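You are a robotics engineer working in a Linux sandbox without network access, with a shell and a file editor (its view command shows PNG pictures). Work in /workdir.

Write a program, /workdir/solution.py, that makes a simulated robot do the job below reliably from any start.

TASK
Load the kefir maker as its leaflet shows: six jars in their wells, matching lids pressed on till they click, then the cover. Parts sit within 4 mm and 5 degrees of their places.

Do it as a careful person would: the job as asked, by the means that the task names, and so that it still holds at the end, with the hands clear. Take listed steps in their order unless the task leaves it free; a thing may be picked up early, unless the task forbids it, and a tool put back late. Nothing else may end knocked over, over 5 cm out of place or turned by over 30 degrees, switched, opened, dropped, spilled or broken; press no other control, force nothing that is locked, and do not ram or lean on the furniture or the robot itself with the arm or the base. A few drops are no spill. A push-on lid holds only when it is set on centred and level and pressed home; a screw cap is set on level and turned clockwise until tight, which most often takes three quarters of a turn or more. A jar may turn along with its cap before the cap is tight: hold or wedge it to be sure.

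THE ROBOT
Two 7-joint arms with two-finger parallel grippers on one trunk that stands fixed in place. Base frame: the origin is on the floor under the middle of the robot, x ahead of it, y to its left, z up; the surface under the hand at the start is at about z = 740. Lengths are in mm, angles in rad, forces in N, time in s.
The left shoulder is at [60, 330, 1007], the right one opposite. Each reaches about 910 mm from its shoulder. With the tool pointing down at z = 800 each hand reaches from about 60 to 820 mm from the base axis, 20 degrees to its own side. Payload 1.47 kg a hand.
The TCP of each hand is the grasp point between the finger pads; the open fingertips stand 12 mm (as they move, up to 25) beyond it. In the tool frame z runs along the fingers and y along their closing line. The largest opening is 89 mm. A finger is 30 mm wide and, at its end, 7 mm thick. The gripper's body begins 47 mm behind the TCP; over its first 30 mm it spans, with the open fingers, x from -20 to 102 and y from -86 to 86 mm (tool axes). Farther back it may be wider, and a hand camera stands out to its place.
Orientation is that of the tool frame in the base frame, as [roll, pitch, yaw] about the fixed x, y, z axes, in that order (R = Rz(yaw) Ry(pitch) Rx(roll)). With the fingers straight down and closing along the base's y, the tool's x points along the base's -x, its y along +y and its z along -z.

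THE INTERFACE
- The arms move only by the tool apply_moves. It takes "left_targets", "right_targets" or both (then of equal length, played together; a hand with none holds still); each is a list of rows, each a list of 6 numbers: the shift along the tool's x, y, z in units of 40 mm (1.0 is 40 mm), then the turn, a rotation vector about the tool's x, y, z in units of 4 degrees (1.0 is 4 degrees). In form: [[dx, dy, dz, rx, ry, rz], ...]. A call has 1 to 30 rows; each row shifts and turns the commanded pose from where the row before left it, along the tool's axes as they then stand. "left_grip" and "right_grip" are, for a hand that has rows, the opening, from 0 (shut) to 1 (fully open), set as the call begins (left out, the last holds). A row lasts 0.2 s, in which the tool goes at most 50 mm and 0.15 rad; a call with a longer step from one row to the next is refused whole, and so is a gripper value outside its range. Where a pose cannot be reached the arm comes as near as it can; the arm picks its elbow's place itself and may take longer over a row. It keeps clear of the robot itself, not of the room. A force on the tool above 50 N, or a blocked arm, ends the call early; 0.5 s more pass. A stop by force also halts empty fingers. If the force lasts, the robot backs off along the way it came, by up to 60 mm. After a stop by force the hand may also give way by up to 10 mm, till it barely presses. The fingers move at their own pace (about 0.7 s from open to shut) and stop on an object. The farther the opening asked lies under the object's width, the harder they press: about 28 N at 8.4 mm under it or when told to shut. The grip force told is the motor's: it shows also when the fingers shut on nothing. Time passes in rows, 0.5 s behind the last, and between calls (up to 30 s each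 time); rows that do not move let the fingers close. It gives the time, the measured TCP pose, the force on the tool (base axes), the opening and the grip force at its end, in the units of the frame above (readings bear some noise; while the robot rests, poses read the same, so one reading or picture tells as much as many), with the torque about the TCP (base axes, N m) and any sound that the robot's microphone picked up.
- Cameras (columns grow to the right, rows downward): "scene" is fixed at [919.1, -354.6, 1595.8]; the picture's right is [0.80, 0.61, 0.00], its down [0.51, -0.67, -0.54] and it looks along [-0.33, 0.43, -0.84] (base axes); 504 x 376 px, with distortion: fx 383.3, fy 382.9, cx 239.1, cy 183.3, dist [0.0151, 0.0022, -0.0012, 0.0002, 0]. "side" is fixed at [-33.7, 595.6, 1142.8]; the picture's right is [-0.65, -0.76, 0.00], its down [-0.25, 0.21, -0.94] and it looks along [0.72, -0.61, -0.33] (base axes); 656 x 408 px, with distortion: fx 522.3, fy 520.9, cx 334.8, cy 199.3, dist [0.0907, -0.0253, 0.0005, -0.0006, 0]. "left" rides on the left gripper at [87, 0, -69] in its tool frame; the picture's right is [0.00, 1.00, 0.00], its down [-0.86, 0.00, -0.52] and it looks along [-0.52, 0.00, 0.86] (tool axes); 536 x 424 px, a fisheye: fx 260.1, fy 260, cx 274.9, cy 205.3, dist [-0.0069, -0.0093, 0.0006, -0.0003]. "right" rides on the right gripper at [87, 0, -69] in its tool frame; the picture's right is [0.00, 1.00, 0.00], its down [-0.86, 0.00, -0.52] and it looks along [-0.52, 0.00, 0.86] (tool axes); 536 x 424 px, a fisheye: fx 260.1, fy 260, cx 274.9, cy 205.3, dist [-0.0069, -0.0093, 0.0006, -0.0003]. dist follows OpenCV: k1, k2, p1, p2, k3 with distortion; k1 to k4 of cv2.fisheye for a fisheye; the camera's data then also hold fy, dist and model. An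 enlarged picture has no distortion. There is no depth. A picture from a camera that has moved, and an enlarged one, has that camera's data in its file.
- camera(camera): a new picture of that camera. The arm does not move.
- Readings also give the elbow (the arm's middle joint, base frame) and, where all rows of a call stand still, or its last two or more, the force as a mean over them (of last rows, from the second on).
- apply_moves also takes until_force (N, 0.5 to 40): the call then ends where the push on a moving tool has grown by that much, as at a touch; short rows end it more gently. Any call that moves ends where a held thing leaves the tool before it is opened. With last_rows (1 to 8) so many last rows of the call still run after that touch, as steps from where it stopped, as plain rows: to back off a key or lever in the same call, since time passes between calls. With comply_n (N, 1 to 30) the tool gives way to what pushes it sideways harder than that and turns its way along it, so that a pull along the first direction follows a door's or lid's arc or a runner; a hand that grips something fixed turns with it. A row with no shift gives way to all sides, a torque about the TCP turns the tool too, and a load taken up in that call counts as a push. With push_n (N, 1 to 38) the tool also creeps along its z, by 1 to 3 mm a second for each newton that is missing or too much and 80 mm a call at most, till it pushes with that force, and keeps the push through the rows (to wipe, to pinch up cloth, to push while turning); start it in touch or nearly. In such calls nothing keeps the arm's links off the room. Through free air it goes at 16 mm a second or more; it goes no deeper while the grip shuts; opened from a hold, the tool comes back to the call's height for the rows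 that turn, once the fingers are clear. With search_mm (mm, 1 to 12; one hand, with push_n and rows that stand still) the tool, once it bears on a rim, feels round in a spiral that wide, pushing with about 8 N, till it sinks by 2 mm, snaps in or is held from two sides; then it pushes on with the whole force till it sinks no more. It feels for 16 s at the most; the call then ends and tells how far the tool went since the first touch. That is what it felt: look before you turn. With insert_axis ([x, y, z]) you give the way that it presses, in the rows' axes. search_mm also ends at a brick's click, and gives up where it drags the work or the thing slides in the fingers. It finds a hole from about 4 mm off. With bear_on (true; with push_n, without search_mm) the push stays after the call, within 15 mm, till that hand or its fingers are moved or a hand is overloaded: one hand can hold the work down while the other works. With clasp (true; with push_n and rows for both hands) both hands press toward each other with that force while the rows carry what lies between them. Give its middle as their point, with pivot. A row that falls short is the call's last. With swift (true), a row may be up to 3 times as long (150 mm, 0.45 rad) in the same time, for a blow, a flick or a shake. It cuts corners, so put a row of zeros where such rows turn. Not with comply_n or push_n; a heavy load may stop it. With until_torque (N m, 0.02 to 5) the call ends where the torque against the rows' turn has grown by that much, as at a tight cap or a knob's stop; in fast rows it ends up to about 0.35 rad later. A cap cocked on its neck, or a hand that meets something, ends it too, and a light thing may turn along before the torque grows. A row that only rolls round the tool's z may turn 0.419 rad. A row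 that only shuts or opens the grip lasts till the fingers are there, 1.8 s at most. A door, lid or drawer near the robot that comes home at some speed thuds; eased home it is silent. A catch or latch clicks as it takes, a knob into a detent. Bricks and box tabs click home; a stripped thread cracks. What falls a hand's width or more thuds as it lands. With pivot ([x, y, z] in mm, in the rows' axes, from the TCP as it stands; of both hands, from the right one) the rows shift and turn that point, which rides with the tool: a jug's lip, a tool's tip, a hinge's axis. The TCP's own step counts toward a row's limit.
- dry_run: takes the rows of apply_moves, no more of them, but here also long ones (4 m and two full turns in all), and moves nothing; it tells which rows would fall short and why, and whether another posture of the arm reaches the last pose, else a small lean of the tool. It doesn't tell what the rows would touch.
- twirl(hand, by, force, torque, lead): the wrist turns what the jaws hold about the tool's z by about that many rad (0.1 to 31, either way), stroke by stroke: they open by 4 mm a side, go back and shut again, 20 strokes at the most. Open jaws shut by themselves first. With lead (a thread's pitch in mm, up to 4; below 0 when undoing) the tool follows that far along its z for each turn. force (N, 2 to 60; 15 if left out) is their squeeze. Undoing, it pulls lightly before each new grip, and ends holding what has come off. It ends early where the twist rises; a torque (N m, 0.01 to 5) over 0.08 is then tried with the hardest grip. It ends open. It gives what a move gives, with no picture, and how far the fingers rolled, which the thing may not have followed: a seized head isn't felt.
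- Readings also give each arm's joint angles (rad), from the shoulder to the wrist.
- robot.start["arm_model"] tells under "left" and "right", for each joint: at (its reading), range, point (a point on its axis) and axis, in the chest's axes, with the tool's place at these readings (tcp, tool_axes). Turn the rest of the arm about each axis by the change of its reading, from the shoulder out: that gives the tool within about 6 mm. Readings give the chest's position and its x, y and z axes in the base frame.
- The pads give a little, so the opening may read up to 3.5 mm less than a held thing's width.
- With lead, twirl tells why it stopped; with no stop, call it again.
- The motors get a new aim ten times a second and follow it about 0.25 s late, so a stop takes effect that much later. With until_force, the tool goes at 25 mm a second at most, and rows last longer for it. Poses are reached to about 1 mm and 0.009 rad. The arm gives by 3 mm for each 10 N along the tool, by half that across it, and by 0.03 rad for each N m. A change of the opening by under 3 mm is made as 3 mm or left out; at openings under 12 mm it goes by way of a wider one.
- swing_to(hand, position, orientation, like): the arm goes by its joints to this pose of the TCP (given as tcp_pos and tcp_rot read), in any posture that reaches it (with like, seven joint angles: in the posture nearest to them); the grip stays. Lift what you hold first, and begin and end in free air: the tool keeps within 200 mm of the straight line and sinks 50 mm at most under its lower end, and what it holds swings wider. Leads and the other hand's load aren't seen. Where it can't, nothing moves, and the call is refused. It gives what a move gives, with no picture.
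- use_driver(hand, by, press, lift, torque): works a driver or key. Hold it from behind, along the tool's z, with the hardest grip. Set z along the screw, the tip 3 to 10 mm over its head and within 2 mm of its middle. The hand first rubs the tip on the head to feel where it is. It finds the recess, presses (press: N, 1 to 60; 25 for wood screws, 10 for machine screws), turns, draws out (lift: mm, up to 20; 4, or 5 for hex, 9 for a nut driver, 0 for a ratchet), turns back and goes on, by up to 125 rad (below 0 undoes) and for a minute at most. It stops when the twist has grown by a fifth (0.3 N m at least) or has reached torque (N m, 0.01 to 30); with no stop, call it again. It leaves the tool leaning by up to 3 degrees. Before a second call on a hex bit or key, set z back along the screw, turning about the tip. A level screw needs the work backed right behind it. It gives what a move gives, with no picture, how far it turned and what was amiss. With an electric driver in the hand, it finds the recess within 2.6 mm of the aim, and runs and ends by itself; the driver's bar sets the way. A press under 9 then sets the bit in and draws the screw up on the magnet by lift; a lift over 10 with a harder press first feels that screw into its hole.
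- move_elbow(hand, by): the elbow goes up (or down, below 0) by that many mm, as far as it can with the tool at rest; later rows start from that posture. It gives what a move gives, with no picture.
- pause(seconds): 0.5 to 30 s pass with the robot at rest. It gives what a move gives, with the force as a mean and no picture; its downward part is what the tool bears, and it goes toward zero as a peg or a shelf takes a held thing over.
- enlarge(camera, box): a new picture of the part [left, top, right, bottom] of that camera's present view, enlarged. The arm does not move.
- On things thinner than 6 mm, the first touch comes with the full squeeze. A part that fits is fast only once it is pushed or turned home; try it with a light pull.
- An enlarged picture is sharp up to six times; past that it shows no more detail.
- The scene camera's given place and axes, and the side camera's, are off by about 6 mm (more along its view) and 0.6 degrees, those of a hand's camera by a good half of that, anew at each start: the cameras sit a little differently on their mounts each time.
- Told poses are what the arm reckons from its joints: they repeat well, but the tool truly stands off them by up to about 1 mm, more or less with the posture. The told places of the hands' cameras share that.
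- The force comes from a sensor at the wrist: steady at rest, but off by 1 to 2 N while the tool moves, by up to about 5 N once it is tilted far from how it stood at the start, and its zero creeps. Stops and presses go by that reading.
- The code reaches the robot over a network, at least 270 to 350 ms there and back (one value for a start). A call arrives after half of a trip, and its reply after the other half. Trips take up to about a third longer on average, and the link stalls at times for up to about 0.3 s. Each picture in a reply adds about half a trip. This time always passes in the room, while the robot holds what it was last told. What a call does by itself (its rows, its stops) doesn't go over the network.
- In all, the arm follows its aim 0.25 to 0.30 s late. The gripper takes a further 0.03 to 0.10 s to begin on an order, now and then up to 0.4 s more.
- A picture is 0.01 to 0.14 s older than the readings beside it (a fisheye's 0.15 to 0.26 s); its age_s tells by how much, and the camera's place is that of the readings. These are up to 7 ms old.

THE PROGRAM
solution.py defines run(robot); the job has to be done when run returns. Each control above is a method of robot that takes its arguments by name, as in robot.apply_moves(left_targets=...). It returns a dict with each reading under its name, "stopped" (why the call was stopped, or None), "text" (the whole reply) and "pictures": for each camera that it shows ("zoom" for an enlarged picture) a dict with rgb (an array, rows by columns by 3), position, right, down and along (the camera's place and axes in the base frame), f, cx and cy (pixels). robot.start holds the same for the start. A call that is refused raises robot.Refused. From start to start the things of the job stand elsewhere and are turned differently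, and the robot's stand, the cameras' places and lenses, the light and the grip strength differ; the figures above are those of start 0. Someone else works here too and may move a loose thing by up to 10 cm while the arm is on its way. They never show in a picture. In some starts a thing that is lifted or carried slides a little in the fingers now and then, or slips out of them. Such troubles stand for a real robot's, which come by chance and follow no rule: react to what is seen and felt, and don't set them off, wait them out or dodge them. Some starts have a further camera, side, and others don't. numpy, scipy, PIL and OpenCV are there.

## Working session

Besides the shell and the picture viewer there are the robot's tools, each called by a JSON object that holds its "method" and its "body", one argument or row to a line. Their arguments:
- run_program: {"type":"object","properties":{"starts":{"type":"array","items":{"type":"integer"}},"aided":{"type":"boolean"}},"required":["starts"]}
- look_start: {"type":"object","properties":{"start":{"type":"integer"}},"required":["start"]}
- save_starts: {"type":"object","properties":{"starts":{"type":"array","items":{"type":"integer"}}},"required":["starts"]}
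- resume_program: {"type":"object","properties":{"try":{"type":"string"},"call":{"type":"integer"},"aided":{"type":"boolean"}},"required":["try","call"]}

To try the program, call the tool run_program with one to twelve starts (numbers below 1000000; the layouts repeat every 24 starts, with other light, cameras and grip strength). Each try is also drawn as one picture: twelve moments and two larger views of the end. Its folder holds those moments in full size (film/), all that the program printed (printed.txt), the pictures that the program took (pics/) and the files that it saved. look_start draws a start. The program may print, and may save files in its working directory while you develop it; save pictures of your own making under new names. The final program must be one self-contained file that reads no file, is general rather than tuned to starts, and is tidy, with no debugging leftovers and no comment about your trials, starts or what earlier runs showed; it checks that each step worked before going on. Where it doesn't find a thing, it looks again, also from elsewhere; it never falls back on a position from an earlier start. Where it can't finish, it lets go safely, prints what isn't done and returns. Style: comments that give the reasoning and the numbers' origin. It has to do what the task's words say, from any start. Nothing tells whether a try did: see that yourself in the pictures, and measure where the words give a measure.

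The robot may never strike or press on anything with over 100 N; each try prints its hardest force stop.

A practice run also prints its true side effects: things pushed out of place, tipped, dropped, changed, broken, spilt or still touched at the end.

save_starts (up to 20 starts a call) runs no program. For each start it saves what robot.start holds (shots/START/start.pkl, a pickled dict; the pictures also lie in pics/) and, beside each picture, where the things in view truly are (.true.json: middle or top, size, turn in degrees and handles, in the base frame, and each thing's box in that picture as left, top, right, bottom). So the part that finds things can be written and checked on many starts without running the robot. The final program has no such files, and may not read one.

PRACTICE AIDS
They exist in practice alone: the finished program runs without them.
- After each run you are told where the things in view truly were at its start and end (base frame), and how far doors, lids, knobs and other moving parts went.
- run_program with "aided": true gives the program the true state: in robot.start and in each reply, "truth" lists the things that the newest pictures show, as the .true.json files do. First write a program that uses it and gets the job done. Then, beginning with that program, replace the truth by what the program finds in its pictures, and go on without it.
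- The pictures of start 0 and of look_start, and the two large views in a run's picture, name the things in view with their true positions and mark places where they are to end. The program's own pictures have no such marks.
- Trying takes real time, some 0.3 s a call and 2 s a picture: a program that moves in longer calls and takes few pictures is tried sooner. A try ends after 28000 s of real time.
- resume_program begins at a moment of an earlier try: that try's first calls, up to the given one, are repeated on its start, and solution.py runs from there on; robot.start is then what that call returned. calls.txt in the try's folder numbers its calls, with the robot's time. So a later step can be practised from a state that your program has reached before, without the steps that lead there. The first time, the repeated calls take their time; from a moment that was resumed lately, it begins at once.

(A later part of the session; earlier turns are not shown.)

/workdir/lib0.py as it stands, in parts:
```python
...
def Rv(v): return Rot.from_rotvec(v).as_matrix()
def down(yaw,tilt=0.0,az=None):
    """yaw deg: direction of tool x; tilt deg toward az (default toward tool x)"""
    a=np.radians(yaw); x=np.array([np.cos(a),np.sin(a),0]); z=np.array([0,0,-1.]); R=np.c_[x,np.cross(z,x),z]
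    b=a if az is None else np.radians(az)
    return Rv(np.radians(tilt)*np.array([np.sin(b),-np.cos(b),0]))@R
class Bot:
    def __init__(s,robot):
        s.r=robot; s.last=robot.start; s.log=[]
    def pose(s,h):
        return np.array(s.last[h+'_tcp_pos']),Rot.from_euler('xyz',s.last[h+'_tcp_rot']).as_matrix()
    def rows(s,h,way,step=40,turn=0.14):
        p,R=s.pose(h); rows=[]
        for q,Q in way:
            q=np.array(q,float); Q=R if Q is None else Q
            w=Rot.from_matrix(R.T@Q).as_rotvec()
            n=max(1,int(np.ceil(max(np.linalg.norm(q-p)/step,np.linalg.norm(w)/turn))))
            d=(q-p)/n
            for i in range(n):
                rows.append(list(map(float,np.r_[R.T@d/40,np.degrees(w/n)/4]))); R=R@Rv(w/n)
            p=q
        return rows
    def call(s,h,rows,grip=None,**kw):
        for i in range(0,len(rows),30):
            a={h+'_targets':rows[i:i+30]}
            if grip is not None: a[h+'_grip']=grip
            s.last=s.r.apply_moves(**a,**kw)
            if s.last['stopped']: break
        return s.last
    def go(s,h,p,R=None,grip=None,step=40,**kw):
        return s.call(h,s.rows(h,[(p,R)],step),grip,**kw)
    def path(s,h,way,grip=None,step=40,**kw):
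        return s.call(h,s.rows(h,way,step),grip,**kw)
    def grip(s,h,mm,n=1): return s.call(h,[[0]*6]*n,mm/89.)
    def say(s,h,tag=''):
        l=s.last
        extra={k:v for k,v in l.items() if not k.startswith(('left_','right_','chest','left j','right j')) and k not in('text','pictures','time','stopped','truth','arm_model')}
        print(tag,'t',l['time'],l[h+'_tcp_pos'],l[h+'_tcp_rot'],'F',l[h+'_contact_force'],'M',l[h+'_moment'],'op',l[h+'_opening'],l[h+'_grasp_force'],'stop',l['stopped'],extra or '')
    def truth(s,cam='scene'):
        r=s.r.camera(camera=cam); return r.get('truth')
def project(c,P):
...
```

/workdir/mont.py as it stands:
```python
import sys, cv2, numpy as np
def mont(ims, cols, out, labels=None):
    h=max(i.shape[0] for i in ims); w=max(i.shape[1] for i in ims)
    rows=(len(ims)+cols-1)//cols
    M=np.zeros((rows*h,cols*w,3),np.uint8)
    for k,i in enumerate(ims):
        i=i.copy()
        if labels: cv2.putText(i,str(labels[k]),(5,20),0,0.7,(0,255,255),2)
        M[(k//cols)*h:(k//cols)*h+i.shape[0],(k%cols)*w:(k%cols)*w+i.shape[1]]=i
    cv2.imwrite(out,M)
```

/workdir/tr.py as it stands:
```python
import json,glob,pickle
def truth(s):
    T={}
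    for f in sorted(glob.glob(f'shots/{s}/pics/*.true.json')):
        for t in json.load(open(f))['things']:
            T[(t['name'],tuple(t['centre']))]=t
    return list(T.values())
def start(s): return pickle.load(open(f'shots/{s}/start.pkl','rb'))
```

{"method": "run_program", "body": {
  "starts": [0],
  "aided": true
}}

```text
start 0: the program ran to its end; ended at 124 s after 95 calls; force stops 0; side effects: none; picture: runs/005_start0/film.png
truly, at the start (base frame, mm): kefir maker middle [453.0, 19.0, 767.0], turned -178.0 degrees; kefir maker cover middle [790.0, 205.0, 782.0], turned -90.0 degrees; cherry kefir jar middle [826.0, -3.0, 775.0], turned -71.0 degrees; cherry kefir jar middle [562.0, -140.0, 775.0], turned 139.0 degrees; plain kefir jar middle [636.0, -19.0, 775.0], turned -172.0 degrees; plain kefir jar middle [633.0, -258.0, 775.0], turned 27.0 degrees; apricot kefir jar middle [794.0, -197.0, 775.0], turned 32.0 degrees; apricot kefir jar middle [665.0, -115.0, 775.0], turned -81.0 degrees; kefir jar lid middle [385.0, 202.0, 747.0], turned -66.0 degrees; kefir jar lid middle [652.0, 173.0, 747.0], turned 99.0 degrees; kefir jar lid middle [482.0, 164.0, 747.0], turned -180.0 degrees; kefir jar lid middle [649.0, 280.0, 747.0], turned -3.0 degrees; kefir jar lid middle [562.0, 243.0, 747.0], turned 92.0 degrees; kefir jar lid middle [638.0, 78.0, 747.0], turned 18.0 degrees; corner post middle [510.0, -362.0, 797.0], turned -90.0 degrees; corner post middle [510.0, -404.0, 797.0], turned -90.0 degrees
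truly, at the end (base frame, mm): kefir maker middle [453.0, 19.0, 767.0], turned -178.0 degrees; kefir maker cover middle [790.0, 205.0, 782.0], turned -90.0 degrees; cherry kefir jar middle [826.0, -3.0, 775.0], turned -71.0 degrees; cherry kefir jar middle [562.0, -140.0, 775.0], turned 139.0 degrees; plain kefir jar middle [636.0, -19.0, 775.0], turned -172.0 degrees; plain kefir jar middle [633.0, -258.0, 775.0], turned 27.0 degrees; apricot kefir jar middle [794.0, -197.0, 775.0], turned 32.0 degrees; apricot kefir jar middle [665.0, -115.0, 775.0], turned -81.0 degrees; kefir jar lid middle [385.0, 202.0, 747.0], turned -66.0 degrees; kefir jar lid middle [652.0, 173.0, 747.0], turned 99.0 degrees; kefir jar lid middle [482.0, 164.0, 747.0], turned -180.0 degrees; kefir jar lid middle [649.0, 280.0, 747.0], turned -3.0 degrees; kefir jar lid middle [562.0, 243.0, 747.0], turned 92.0 degrees; kefir jar lid middle [638.0, 78.0, 747.0], turned 18.0 degrees; kefir maker leaflet middle [966.0, 20.0, 883.0], turned -90.0 degrees; corner post middle [510.0, -404.0, 797.0], turned -90.0 degrees
, 'right': array([ 0.,  1., -0.]), 'down': array([0.85, 0.  , 0.52]), 'along': array([ 0.52, -0.  , -0.85]), 'f': 638.2, 'cx': 267.6, 'cy': 268.6, 'age_s': 0.186, 'rgb': (536, 536, 3)}
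2.45 times; it has an f, cx and cy of its own {'position': array([ 556.1, -257.2,  959.6]), 'right': array([0., 1., 0.]), 'down': array([ 0.85, -0.  ,  0.52]), 'along': array([ 0.52,  0.  , -0.85]), 'f': 638.2, 'cx': 267.6, 'cy': 268.6, 'age_s': 0.189, 'rgb': (536, 536, 3)}
2.45 times; it has an f, cx and cy of its own {'position': array([395.4, 162.1, 922. ]), 'right': array([-0.,  1., -0.]), 'down': array([0.86, 0.  , 0.52]), 'along': array([ 0.52, -0.  , -0.86]), 'f': 638.2, 'cx': 267.6, 'cy': 268.6, 'age_s': 0.157, 'rgb': (536, 536, 3)}
2.45 times; it has an f, cx and cy of its own {'position': array([474.8, 241.3, 921.5]), 'right': array([-0.,  1., -0.]), 'down': array([0.85, 0.  , 0.52]), 'along': array([ 0.52,  0.  , -0.85]), 'f': 638.2, 'cx': 267.6, 'cy': 268.6, 'age_s': 0.168, 'rgb': (536, 536, 3)}
2.45 times; it has an f, cx and cy of its own {'position': array([564.5, 171.4, 921.2]), 'right': array([-0.,  1., -0.]), 'down': array([0.85, 0.  , 0.52]), 'along': array([ 0.52,  0.  , -0.85]), 'f': 638.2, 'cx': 267.6, 'cy': 268.6, 'age_s': 0.185, 'rgb': (536, 536, 3)}
1.30 times; it has an f, cx and cy of its own {'position': array([ 652.6,  202.5, 1029. ]), 'right': array([ 0.,  1., -0.]), 'down': array([ 0.86, -0.  ,  0.52]), 'along': array([ 0.52, -0.  , -0.86]), 'f': 339.1, 'cx': 267.6, 'cy': 268.4, 'age_s': 0.172, 'rgb': (536, 536, 3)}
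1.30 times; it has an f, cx and cy of its own {'position': array([ 656.5,  202.4, 1020.2]), 'right': array([0., 1., 0.]), 'down': array([ 0.85, -0.  ,  0.52]), 'along': array([ 0.52,  0.  , -0.85]), 'f': 339.1, 'cx': 267.6, 'cy': 268.4, 'age_s': 0.156, 'rgb': (536, 536, 3)}
1.30 times; it has an f, cx and cy of its own {'position': array([ 708.7,  202.8, 1044.7]), 'right': array([-0., -1., -0.]), 'down': array([-0.98,  0.  ,  0.2 ]), 'along': array([-0.2 ,  0.  , -0.98]), 'f': 339.1, 'cx': 267.6, 'cy': 268.4, 'age_s': 0.168, 'rgb': (536, 536, 3)}
1.30 times; it has an f, cx and cy of its own {'position': array([ 789.4,  203.2, 1020.3]), 'right': array([ 0., -1.,  0.]), 'down': array([-0.99, -0.  ,  0.1 ]), 'along': array([-0.1 , -0.  , -0.99]), 'f': 339.1, 'cx': 267.6, 'cy': 268.4, 'age_s': 0.165, 'rgb': (536, 536, 3)}
 t 123.0 [740.4, 204.9, 920.3] [3.141, -0.441, 0.0] F [0.2, -0.3, 0.3] M [0.09, 0.04, 0.02] op 88.8 0.1 stop None
```

```bash
cd /workdir; cut -c1-400 runs/005_start0/printed.txt | sed -n 1,8p; grep -A1 '^view' runs/005_start0/printed.txt | grep -v '^--' | cut -c1-150; ls runs/005_start0/pics/*.png | xargs -n1 basename | tr '\n' ' '; python3 -c "
from mont import *
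import glob
f=sorted(glob.glob('runs/005_start0/pics/*.png'))[4:]
mont([cv2.imread(g) for g in f[:9]],3,'v/a.png',[g[-13:] for g in f[:9]])
"
```

```text
view t 5.6 [425.9, 18.4, 913.6] [3.14, 0.002, 3.138] F [0.2, 0.0, 0.1] M [-0.01, 0.03, 0.01] op 88.8 0.0 stop None 
[425.97  19.   914.14] [1.63, 0.274, -0.934, 1.986, 0.26, 1.002, -2.566]
1.59 times; it has an f, cx and cy of its own {'position': array([339.8,  19.8, 983. ]), 'right': array([0., 1., 0.]), 'down': array([ 0.85, -0.  ,  0.52]), 'along': array([ 0.52, -0.  , -0.85]), 'f': 414.4, 'cx': 267.5, 'cy': 268.5, 'age_s': 0.184, 'rgb': (536, 536, 3)}
0.48 times; it has an f, cx and cy of its own {'position': array([339.8,  19.8, 983. ]), 'right': array([0., 1., 0.]), 'down': array([ 0.85, -0.  ,  0.52]), 'along': array([ 0.52, -0.  , -0.85]), 'f': 124.9, 'cx': 267.8, 'cy': 267.8, 'age_s': 0.158, 'rgb': (536, 536, 3)}
1.01 times; it has an f, cx and cy of its own {'position': array([339.8,  19.8, 983. ]), 'right': array([0., 1., 0.]), 'down': array([ 0.85, -0.  ,  0.52]), 'along': array([ 0.52, -0.  , -0.85]), 'f': 262.1, 'cx': 561.8, 'cy': 561.8, 'age_s': 0.175, 'rgb': (536, 536, 3)}
5.86 times; it has an f, cx and cy of its own {'position': array([339.8,  19.8, 983. ]), 'right': array([0., 1., 0.]), 'down': array([ 0.85, -0.  ,  0.52]), 'along': array([ 0.52, -0.  , -0.85]), 'f': 1523.6, 'cx': 267.4, 'cy': 269.4, 'age_s': 0.182, 'rgb': (536, 536, 3)}
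view t 11.9 [429.7, 60.9, 948.2] [-3.14, -0.002, 2.1] F [0.2, 0.0, 0.0] M [0.0, 0.03, 0.0] op 88.8 0.2 stop None 
[429.12  60.36 948.35] [1.724, 0.443, -1.073, 1.775, 0.421, 1.18, -1.576]
view t 5.6 [425.9, 18.4, 913.6] [3.14, 0.002, 3.138] F [0.2, 0.0, 0.1] M [-0.01, 0.03, 0.01] op 88.8 0.0 stop None 
[425.97  19.   914.14] [1.63, 0.274, -0.934, 1.986, 0.26, 1.002, -2.566]
view t 11.9 [429.7, 60.9, 948.2] [-3.14, -0.002, 2.1] F [0.2, 0.0, 0.0] M [0.0, 0.03, 0.0] op 88.8 0.2 stop None 
[429.12  60.36 948.35] [1.724, 0.443, -1.073, 1.775, 0.421, 1.18, -1.576]
view t 16.6 [461.1, 32.7, 897.5] [3.14, 0.007, 1.047] F [0.0, -0.1, -0.3] M [0.02, -0.01, 0.01] op 88.8 0.1 stop None 
[461.33  33.43 897.04] [1.716, 0.648, -1.194, 1.815, 0.654, 1.154, -0.747]
view t 21.3 [489.8, 18.8, 931.2] [-3.138, -0.002, -0.002] F [-0.4, 0.0, -0.2] M [0.0, -0.06, 0.01] op 88.8 0.0 stop None 
[490.39  19.   931.25] [1.696, 0.785, -1.363, 1.705, 0.796, 1.326, 0.178]
view t 26.0 [461.7, 4.5, 896.9] [-3.138, 0.003, -1.049] F [0.2, -0.3, 0.1] M [0.04, 0.03, 0.0] op 88.8 0.0 stop None 
[461.33   4.57 897.04] [1.843, 0.942, -1.51, 1.871, 0.979, 1.346, 1.108]
view t 42.3 [425.5, 19.8, 913.8] [3.14, 0.0, -3.141] F [-0.1, 0.1, 0.3] M [0.0, 0.0, -0.01] op 88.8 0.0 stop None 
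[425.97  19.   914.14] [1.103, 0.098, -0.408, 2.093, 0.047, 0.96, -2.473]
view t 48.6 [430.0, -22.3, 948.8] [-3.142, -0.004, -2.098] F [0.0, -0.2, 0.3] M [0.05, 0.02, -0.01] op 88.8 0.1 stop None 
[429.12 -22.36 948.35] [1.143, 0.164, -0.407, 1.909, 0.077, 1.082, -1.393]
view t 53.3 [461.3, 4.8, 896.6] [-3.138, 0.003, -1.047] F [0.0, -0.2, 0.2] M [0.04, 0.01, 0.0] op 88.8 0.0 stop None 
[461.33   4.57 897.04] [1.201, 0.265, -0.557, 1.963, 0.164, 0.958, -0.482]
view t 58.0 [490.3, 18.7, 930.9] [-3.14, -0.002, 0.007] F [-0.1, -0.2, 0.2] M [0.03, 0.01, 0.0] op 88.8 0.1 stop None 
[490.39  19.   931.25] [1.278, 0.302, -0.723, 1.85, 0.223, 1.07, 0.476]
view t 62.7 [462.0, 34.0, 897.1] [3.14, 0.002, 1.045] F [-0.1, -0.4, 0.2] M [0.06, 0.0, 0.0] op 88.8 0.1 stop None 
[461.33  33.43 897.04] [1.473, 0.267, -0.89, 2.033, 0.257, 0.953, 1.494]
000_left.png 000_right.png 000_scene.png 000_side.png 005_right.png 006_zoom.png 007_zoom.png 008_zoom.png 009_zoom.png 013_right.png 014_zoom.png 018_right.png 019_zoom.png 022_right.png 024_zoom.png 027_right.png 028_zoom.png 037_left.png 038_zoom.png 039_zoom.png 040_zoom.png 041_zoom.png 045_left.png 046_zoom.png 050_left.png 051_zoom.png 054_left.png 056_zoom.png 059_left.png 060_zoom.png 069_right.png 070_zoom.png 073_right.png 074_zoom.png 078_right.png 079_zoom.png 084_left.png 085_zoom.png 089_left.png 090_zoom.png 093_left.png 095_zoom.png 098_left.png 099_zoom.png 103_left.png 104_zoom.png 109_left.png 110_zoom.png 113_left.png 114_zoom.png 
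```

View /workdir/v/a.png

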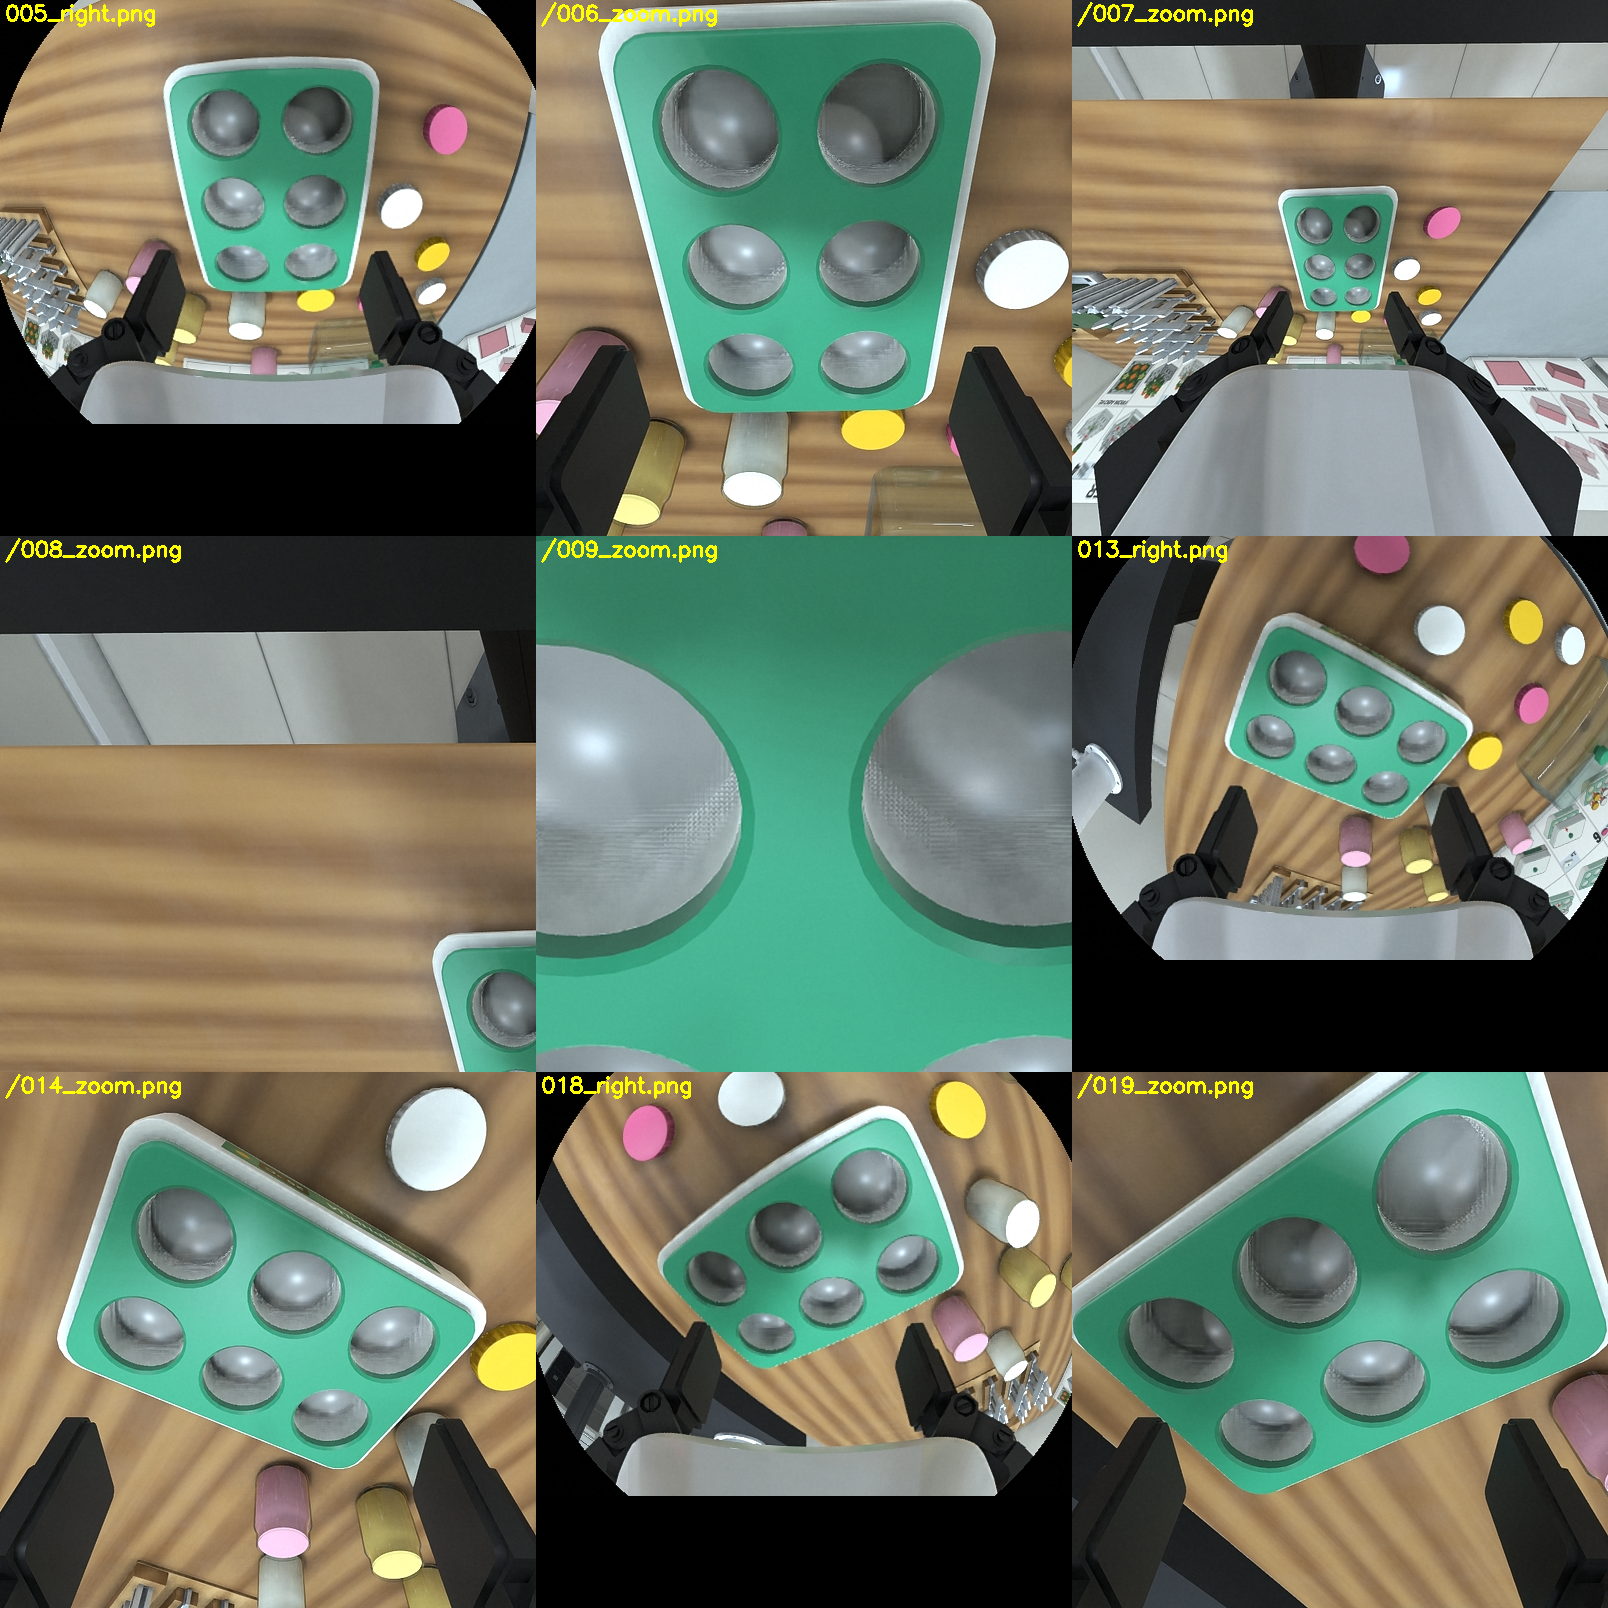

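```bash
cd /workdir; python3 -c "
from mont import *
import glob
f=['runs/005_start0/pics/%s_zoom.png'%n for n in '070 074 079 085 090 099 104 110 114'.split()]
mont([cv2.imread(g) for g in f[:9]],3,'v/a.png',[g[-13:] for g in f[:9]])
"
```

```text
(no output)
```

View /workdir/v/a.png

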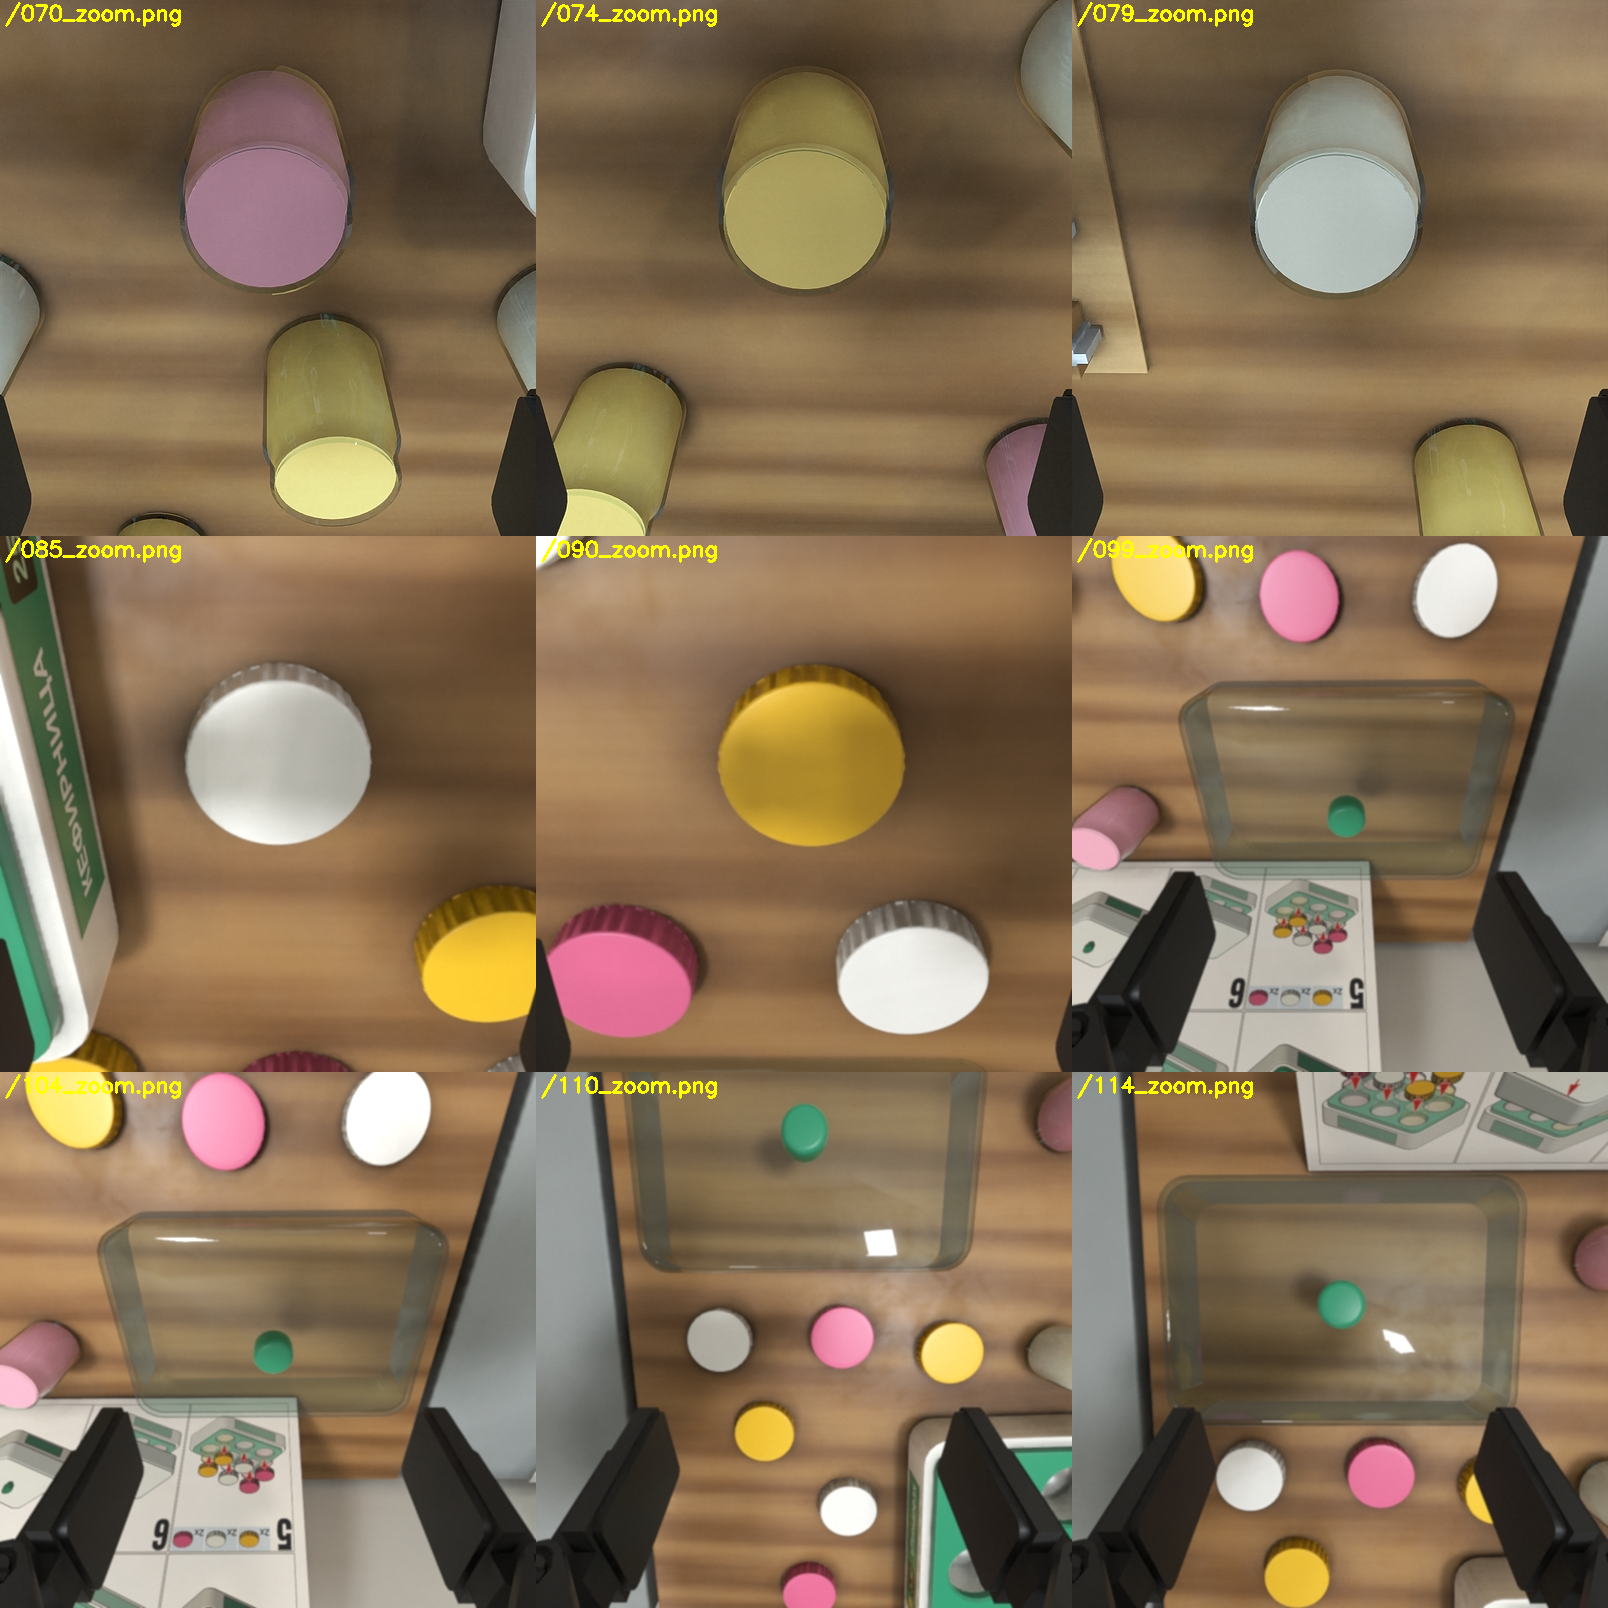

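```bash
cd /workdir; cat > col.py <<'E'
from tr import *
from lib0 import *
import matplotlib
E
python3 -c "import matplotlib" ; cat > col.py <<'E'
from tr import *
from lib0 import *
rows=[]
for s in range(24):
    T=truth(s); d=start(s)
    for cn in ('left','right','scene','side'):
        c=d['pictures'][cn]; im=c['rgb'].astype(float)
        def samp(P):
            u,v=project(c,P)
            if not(5<u<im.shape[1]-5 and 5<v<im.shape[0]-5): return None
            if cn in('left','right') and (v>245 or np.hypot(u-c['cx'],v-c['cy'])>240): return None
            return np.median(im[int(v)-1:int(v)+3,int(u)-1:int(u)+3].reshape(-1,3),0)
        for t in T:
            x,y,_=t['centre']; n=t['name']
            if n=='kefir maker': 
                rows.append((s,cn,'deck',samp([x,y,795])))
            elif 'lid' in n: rows.append((s,cn,'lid',samp([x,y,755])))
            elif 'jar' in n: rows.append((s,cn,n[:2],samp([x,y,809])))
        for P in ([270,0,740],[280,100,740],[280,-100,740],[300,-350,740]): rows.append((s,cn,'table',samp(P)))
rows=[r for r in rows if r[3] is not None]
W=np.full((800,1600,3),255,np.uint8)
col={'deck':(0,160,0),'lid':(0,0,0),'ch':(200,0,255),'pl':(255,120,0),'ap':(0,190,220),'table':(30,70,140)}
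for s,cn,k,c in rows:
    l=np.log(c+4); a=l[0]-l[1]; b=l[1]-l[2]; o=0 if cn in('left','right') else 800
    cv2.circle(W,(int(o+450+a*300),int(550-b*300)),2,col[k],-1)
for o in (0,800):
    for g in np.arange(-1.5,2,0.25):
        cv2.line(W,(int(o+450+g*300),0),(int(o+450+g*300),8),(0,0,0)); cv2.putText(W,'%.2f'%g,(int(o+435+g*300),20),0,0.35,(0,0,0)) if -1.4<g<1.1 else 0
        cv2.putText(W,'%.2f'%g,(o,int(553-g*300)),0,0.35,(0,0,0))
cv2.imwrite('v/a.png',W)
E
python3 col.py
```

```text
Traceback (most recent call last):
  File "<string>", line 1, in <module>
    import matplotlib
ModuleNotFoundError: No module named 'matplotlib'
```

View /workdir/v/a.png

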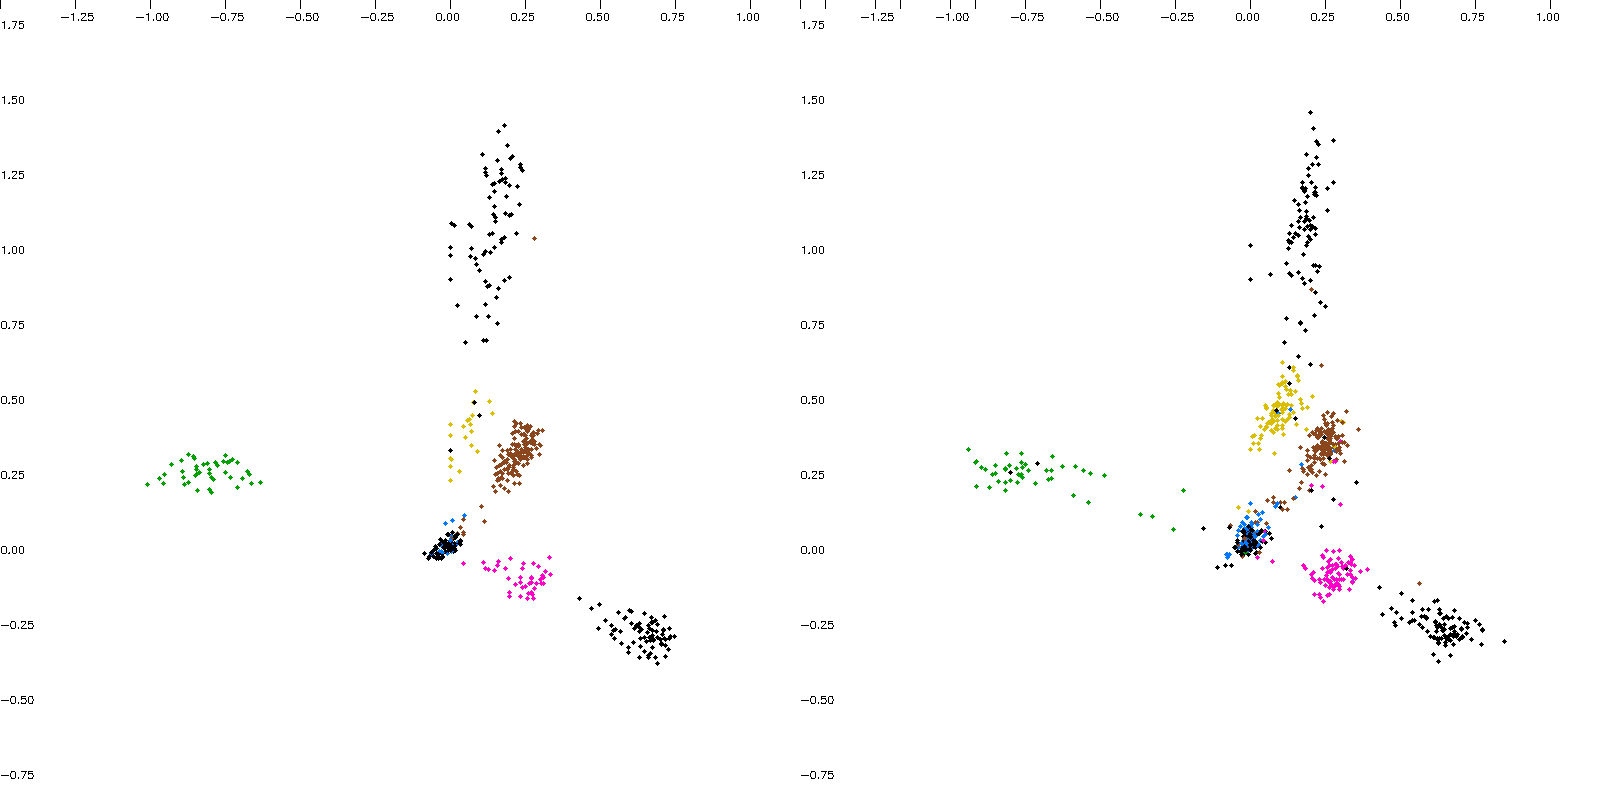

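```bash
cd /workdir; cat > ba0.py <<'E'
from lib0 import *
from scipy.optimize import least_squares
from scipy.ndimage import map_coordinates, gaussian_filter
def load(run,n):
    c=json.load(open(f'runs/{run}/pics/{n}.json')); c['rgb']=cv2.imread(f'runs/{run}/pics/{n}.png')[:,:,::-1]; return c
def rays(c,uv,corr):
    R=np.c_[c['right'],c['down'],c['along']]; U,_,V=np.linalg.svd(R); R=U@V
    d=np.c_[(uv[:,0]-c['cx'])/c['f'],(uv[:,1]-c['cy'])/c['f'],np.ones(len(uv))]
    return np.array(c['position'])+R@corr[:3], d@(R@Rv(corr[3:]/1000)).T
def edgepts(c):
    im=c['rgb'].astype(float); g=gaussian_filter(im[...,1]-im[...,0],0.8); s=gaussian_filter(im[...,1]+im[...,0],0.8)
    m=(g/(s+10)>0.17).astype(np.uint8)
    cs,_=cv2.findContours(m,cv2.RETR_LIST,cv2.CHAIN_APPROX_NONE)
    p=np.concatenate([k[:,0] for k in cs if len(k)>100]).astype(float)
    p=p[(p.min(1)>5)&(p.max(1)<530)]
    gy,gx=np.gradient(gaussian_filter(m.astype(float),2)); n=-np.c_[map_coordinates(gx,p.T[::-1],order=1),map_coordinates(gy,p.T[::-1],order=1)]; n/=np.linalg.norm(n,axis=1)[:,None]+1e-9
    t=np.arange(-4,4.01,0.25); q=p[:,None]+n[:,None]*t[None,:,None]
    pr=map_coordinates(g,[q[...,1],q[...,0]],order=3); d=-np.gradient(pr,axis=1); k=d[:,1:-1].argmax(1)+1; i=np.arange(len(p))
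    off=0.5*(d[i,k-1]-d[i,k+1])/(d[i,k-1]-2*d[i,k]+d[i,k+1]-1e-9)
    return p+n*(t[k]+np.clip(off,-1,1)*.25)[:,None]
if __name__=='__main__':
  run='005_start0'
  V={'right':[load(run,n+'_zoom') for n in '006 014 019 024 028'.split()],'left':[load(run,n+'_zoom') for n in '038 046 051 056 060'.split()]}
  for h in V:
    E=[edgepts(c) for c in V[h]]
    names='x y yaw px py rin z1 z2 rout hx hy rc zt zb'.split()
    x0=np.r_[453,19,2,72,72,27.5,792,787,30.5,114,78,15,794,787,np.zeros(6)]
    def res(x,part=False):
        out=[];kind=[]
        X,Y,yaw,px,py,rin,z1,z2,rout,hx,hy,rc,zt,zb=x[:14]; Rz=Rv([0,0,np.radians(yaw)])
        for c,e in zip(V[h],E):
            o,d=rays(c,e,x[14:]); o=(o-[X,Y,0])@Rz; d=d@Rz
            at=lambda z:o[:2]+d[:,:2]*((z-o[2])/d[:,2])[:,None]
            q=at(790); w=np.c_[np.clip(np.round(q[:,0]/px),-1,1)*px,np.sign(q[:,1])*py/2]
            rw=np.max([np.linalg.norm(at(z)-w,axis=1)-r for z,r in((z1,rin),(z2,rin))],0)
            def sd(q): a=np.abs(q)-[hx-rc,hy-rc]; return np.linalg.norm(np.maximum(a,0),axis=1)+np.minimum(a.max(1),0)-rc
            rb=np.minimum(sd(at(zt)),sd(at(zb)))
            k=np.abs(rw)<np.abs(rb); out.append(np.clip(np.where(k,rw,rb),-8,8)); kind.append(k)
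        if part: return out,kind
        return np.r_[np.concatenate(out),(x[6]-792)*30,x[8]-30,x[14:]*0.05]
    x=x0
    for fs in (2,0.5,0.15):
        x=least_squares(res,x,loss='cauchy',f_scale=fs).x
    print(h,dict(zip(names,x.round(2).tolist())),x[14:])
    o,k=res(x,True); print([(round(float(np.median(np.abs(a[b]))),3),round(float(np.median(np.abs(a[~b]))),3)) for a,b in zip(o,k)])
E
python3 ba0.py
```

```text
right {'x': 455.34, 'y': 20.45, 'yaw': 2.22, 'px': 71.74, 'py': 71.72, 'rin': 26.99, 'z1': 779.15, 'z2': 779.15, 'rout': 30.0, 'hx': 112.52, 'hy': 76.71, 'rc': 17.73, 'zt': 780.87, 'zb': 778.73} [  1.87  -8.64   9.76  -4.04  -4.1  -10.99]
[(0.437, 0.514), (0.124, 0.089), (0.129, 0.071), (0.102, 0.132), (0.366, 0.092)]
left {'x': 454.31, 'y': 17.03, 'yaw': 1.67, 'px': 71.74, 'py': 71.83, 'rin': 27.11, 'z1': 792.0, 'z2': 792.13, 'rout': 30.0, 'hx': 112.53, 'hy': 76.7, 'rc': 17.78, 'zt': 793.58, 'zb': 789.48} [-1.03 -0.26  3.79  2.32 -4.72  3.46]
[(0.17, 0.106), (0.141, 0.098), (0.116, 0.063), (0.099, 0.117), (0.126, 0.099)]
```

```bash
cd /workdir; python3 - <<'E'
import re
s=open('ba0.py').read()
s=s.replace("""    x=x0
    for fs in (2,0.5,0.15):
        x=least_squares(res,x,loss='cauchy',f_scale=fs).x
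""","""    x=x0.copy()
    for fs,free in ((2,[0,1,2,14,15,17,18,19]),(0.7,[0,1,2,9,10,11,14,15,16,17,18,19]),(0.3,[0,1,2,5,7,9,10,11,13,14,15,16,17,18,19]),(0.15,[0,1,2,3,4,5,7,9,10,11,12,13,14,15,16,17,18,19])):
        def f(y):
            z=x.copy(); z[free]=y; return res(z)
        x[free]=least_squares(f,x[free],loss='cauchy',f_scale=fs).x
""").replace("x0=np.r_[453,19,2,72,72,27.5,792,787,30.5,114,78,15,794,787","x0=np.r_[453,19,2,72,72,27.2,792,788,30.5,112.7,76.7,18,794,789")
open('ba0.py','w').write(s)
E
python3 ba0.py; python3 - <<'E'
import cv2
a=cv2.imread('/workdir/runs/003_start1/z_maker.png')[90:330,30:330]
b=cv2.imread('/workdir/runs/005_start0/pics/019_zoom.png')[130:370,0:300]
import numpy as np
cv2.imwrite('/workdir/v/a.png',cv2.resize(np.hstack([a,b]),None,fx=2.5,fy=2.5,interpolation=cv2.INTER_CUBIC))
E
```

```text
right {'x': 455.29, 'y': 20.47, 'yaw': 2.36, 'px': 71.68, 'py': 71.7, 'rin': 26.98, 'z1': 792.0, 'z2': 792.0, 'rout': 30.5, 'hx': 112.52, 'hy': 76.75, 'rc': 17.9, 'zt': 793.55, 'zb': 792.29} [  1.76  -1.74  -1.09  -3.    -3.7  -13.16]
[(0.443, 0.535), (0.131, 0.105), (0.132, 0.065), (0.102, 0.118), (0.362, 0.077)]
left {'x': 454.31, 'y': 17.03, 'yaw': 1.67, 'px': 71.74, 'py': 71.83, 'rin': 27.11, 'z1': 792.0, 'z2': 792.13, 'rout': 30.5, 'hx': 112.53, 'hy': 76.7, 'rc': 17.78, 'zt': 793.58, 'zb': 789.48} [-1.03 -0.26  3.79  2.32 -4.72  3.46]
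[(0.17, 0.106), (0.141, 0.098), (0.116, 0.063), (0.099, 0.117), (0.126, 0.099)]
```

View /workdir/v/a.png

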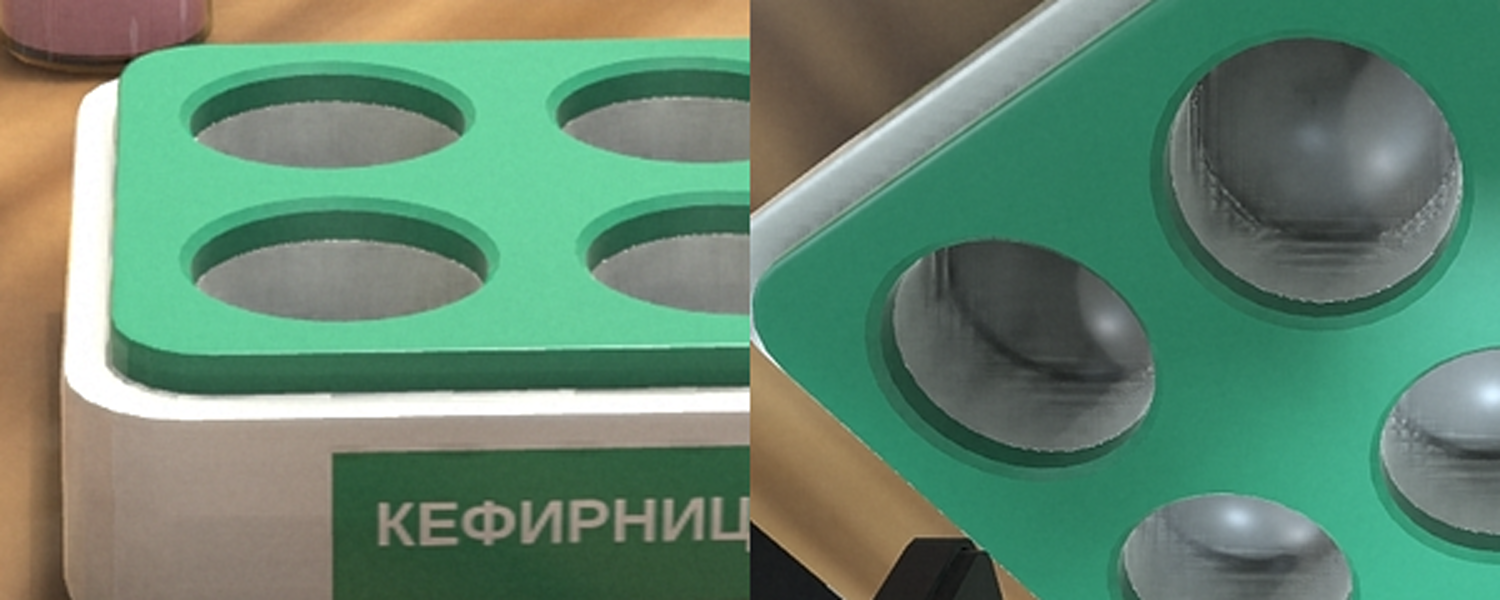

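```bash
cd /workdir; python3 - <<'E'
s=open('lib0.py').read()
s=s.replace("""        s.r=robot; s.last=robot.start; s.log=[]
""","""        s.r=robot; s.last=robot.start; s.log=[]; s.cmd={h:s.pose(h) for h in('left','right')}
""").replace("p,R=s.pose(h); rows=[]","p,R=s.cmd[h]; rows=[]").replace("""            if s.last['stopped']: break
""","""            p,R=s.cmd[h]
            for r in rows[i:i+30]:
                p=p+R@np.array(r[:3])*40; R=R@Rv(np.radians(np.array(r[3:])*4))
            s.cmd[h]=p,R
            if s.last['stopped'] or 'push_n' in kw or 'comply_n' in kw:
                s.cmd[h]=s.pose(h)
            if s.last['stopped']: break
""").replace("'stop',l['stopped'],extra or '')","'stop',(l['stopped'] or '')[:70],{k[:60]:str(v)[:150] for k,v in extra.items() if not k.startswith('stopped')} or '')")
s+='''
def zoomat(robot,c,cam,P,half,name):
    u,v=project(c,P); d=np.linalg.norm(np.array(P)-c['position']); h=half*c['f']/d; H,W=c['rgb'].shape[:2]
    r=robot.enlarge(camera=cam,box=[int(max(0,u-h)),int(max(0,v-h*.7)),int(min(W,u+h)),int(min(H,v+h*.7))])
    cv2.imwrite(name+'.png',r['pictures']['zoom']['rgb'][:,:,::-1]); return r
'''
open('lib0.py','w').write(s)
E
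cat > exp3.py <<'E'
def run(robot):
    b=Bot(robot); side=robot.start['pictures']['side']
    def well(i,j): return (np.array([453,19,0])+Rv([0,0,np.radians(-178)])@[72*i,36*j,0])[:2]
    def hz(h,name,box=[165,170,385,390]):
        r=robot.enlarge(camera=h,box=box); cv2.imwrite(name+'.png',r['pictures']['zoom']['rgb'][:,:,::-1]); return r
    def tru(r,key,near):
        print('   truth',[(t['centre'],t['tilt'],t['yaw'],t['foot_top_z']) for t in r['truth'] if key in t['name'] and np.hypot(*(np.array(t['centre'][:2])-near))<30])
    h='right'
    b.go('left',[350,420,1050],down(180))
    J=[562,-140]; R=down(135)
    b.go(h,J+[900],R,grip=.85); b.go(h,J+[808.5],R,step=20); b.say(h,'atjar')
    b.grip(h,0); b.say(h,'gripped'); hz(h,'j0')
    b.go(h,J+[890],R,step=20); b.say(h,'lifted')
    w=list(well(-1,1)); print(w)
    b.go(h,w+[885],R); b.call(h,[[0]*6]); b.say(h,'over');hz(h,'j1',[135,110,415,390])
    b.go(h,w+[868],R,step=10); b.say(h,'low')
    b.go(h,w+[815],R,step=4,until_force=6); b.say(h,'in'); r=zoomat(robot,side,'side',w+[810],70,'s0'); tru(r,'jar',w)
    b.grip(h,64); b.say(h,'open'); b.go(h,w+[920],R,step=20); r=hz(h,'j2',[175,125,375,285]); tru(r,'jar',w)
    b.go(h,[400,-300,1000],down(180),grip=1)
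    h='left'; L=[385,202]; R=down(225)
    b.go(h,L+[850],R,grip=.8); b.go(h,L+[764.5],R,step=15); b.say(h,'atlid')
    b.grip(h,0); b.say(h,'gripped'); hz(h,'l0')
    b.go(h,L+[890],R,step=20); b.go(h,w+[880],R); b.call(h,[[0]*6]); b.say(h,'over'); hz(h,'l1',[135,110,415,390])
    b.go(h,w+[860],R,step=10); b.say(h,'low'); hz(h,'l2',[135,110,415,390])
    b.go(h,w+[825],R,step=2,until_force=3); b.say(h,'touch'); r=zoomat(robot,side,'side',w+[810],70,'s1'); tru(r,'jar',w)
    for k in range(12):
        b.call(h,[[0,0,1.5/40,0,0,0],[0]*6]); b.say(h,'p%d'%k)
        if b.last[h+'_contact_force'][2]>33: break
    r=zoomat(robot,side,'side',w+[810],70,'s2'); tru(r,'jar',w)
    b.grip(h,66); b.say(h,'open'); b.go(h,w+[920],R,step=20); r=hz(h,'l3',[175,125,375,285]); tru(r,'jar',w)
    # cover
    K=[790,205]; R=down(345,15)
    b.path(h,[([550,150,1000],down(280)),(K+[900],R)],grip=.6); b.say(h,'overknob')
    b.go(h,K+[828],R,step=10,until_force=5); b.say(h,'atknob'); hz(h,'c0',[75,40,475,390])
    b.grip(h,0); b.say(h,'gripped')
    b.go(h,K+[950],R,step=20); b.call(h,[[0]*6]*2); b.say(h,'lifted'); hz(h,'c1',[75,40,475,390])
    R2=down(345-88,15)
    b.go(h,[453,19,950],R2); b.call(h,[[0]*6]*2); b.say(h,'over'); hz(h,'c2',[75,40,475,390])
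    b.go(h,[453,19,890],R2,step=10,until_force=5); b.say(h,'low'); r=hz(h,'c3',[75,40,475,390]);tru(r,'cover',[453,19])
    b.go(h,[453,19,860],R2,step=2,until_force=6); b.say(h,'down'); r=zoomat(robot,side,'side',[453,19,810],150,'s3'); tru(r,'cover',[453,19])
    b.grip(h,60); b.go(h,[453,19,980],R2,step=20); r=hz(h,'c4',[75,40,475,390]); tru(r,'cover',[453,19])
E
cat lib0.py exp3.py > solution.py
```

```text
(no output)
```

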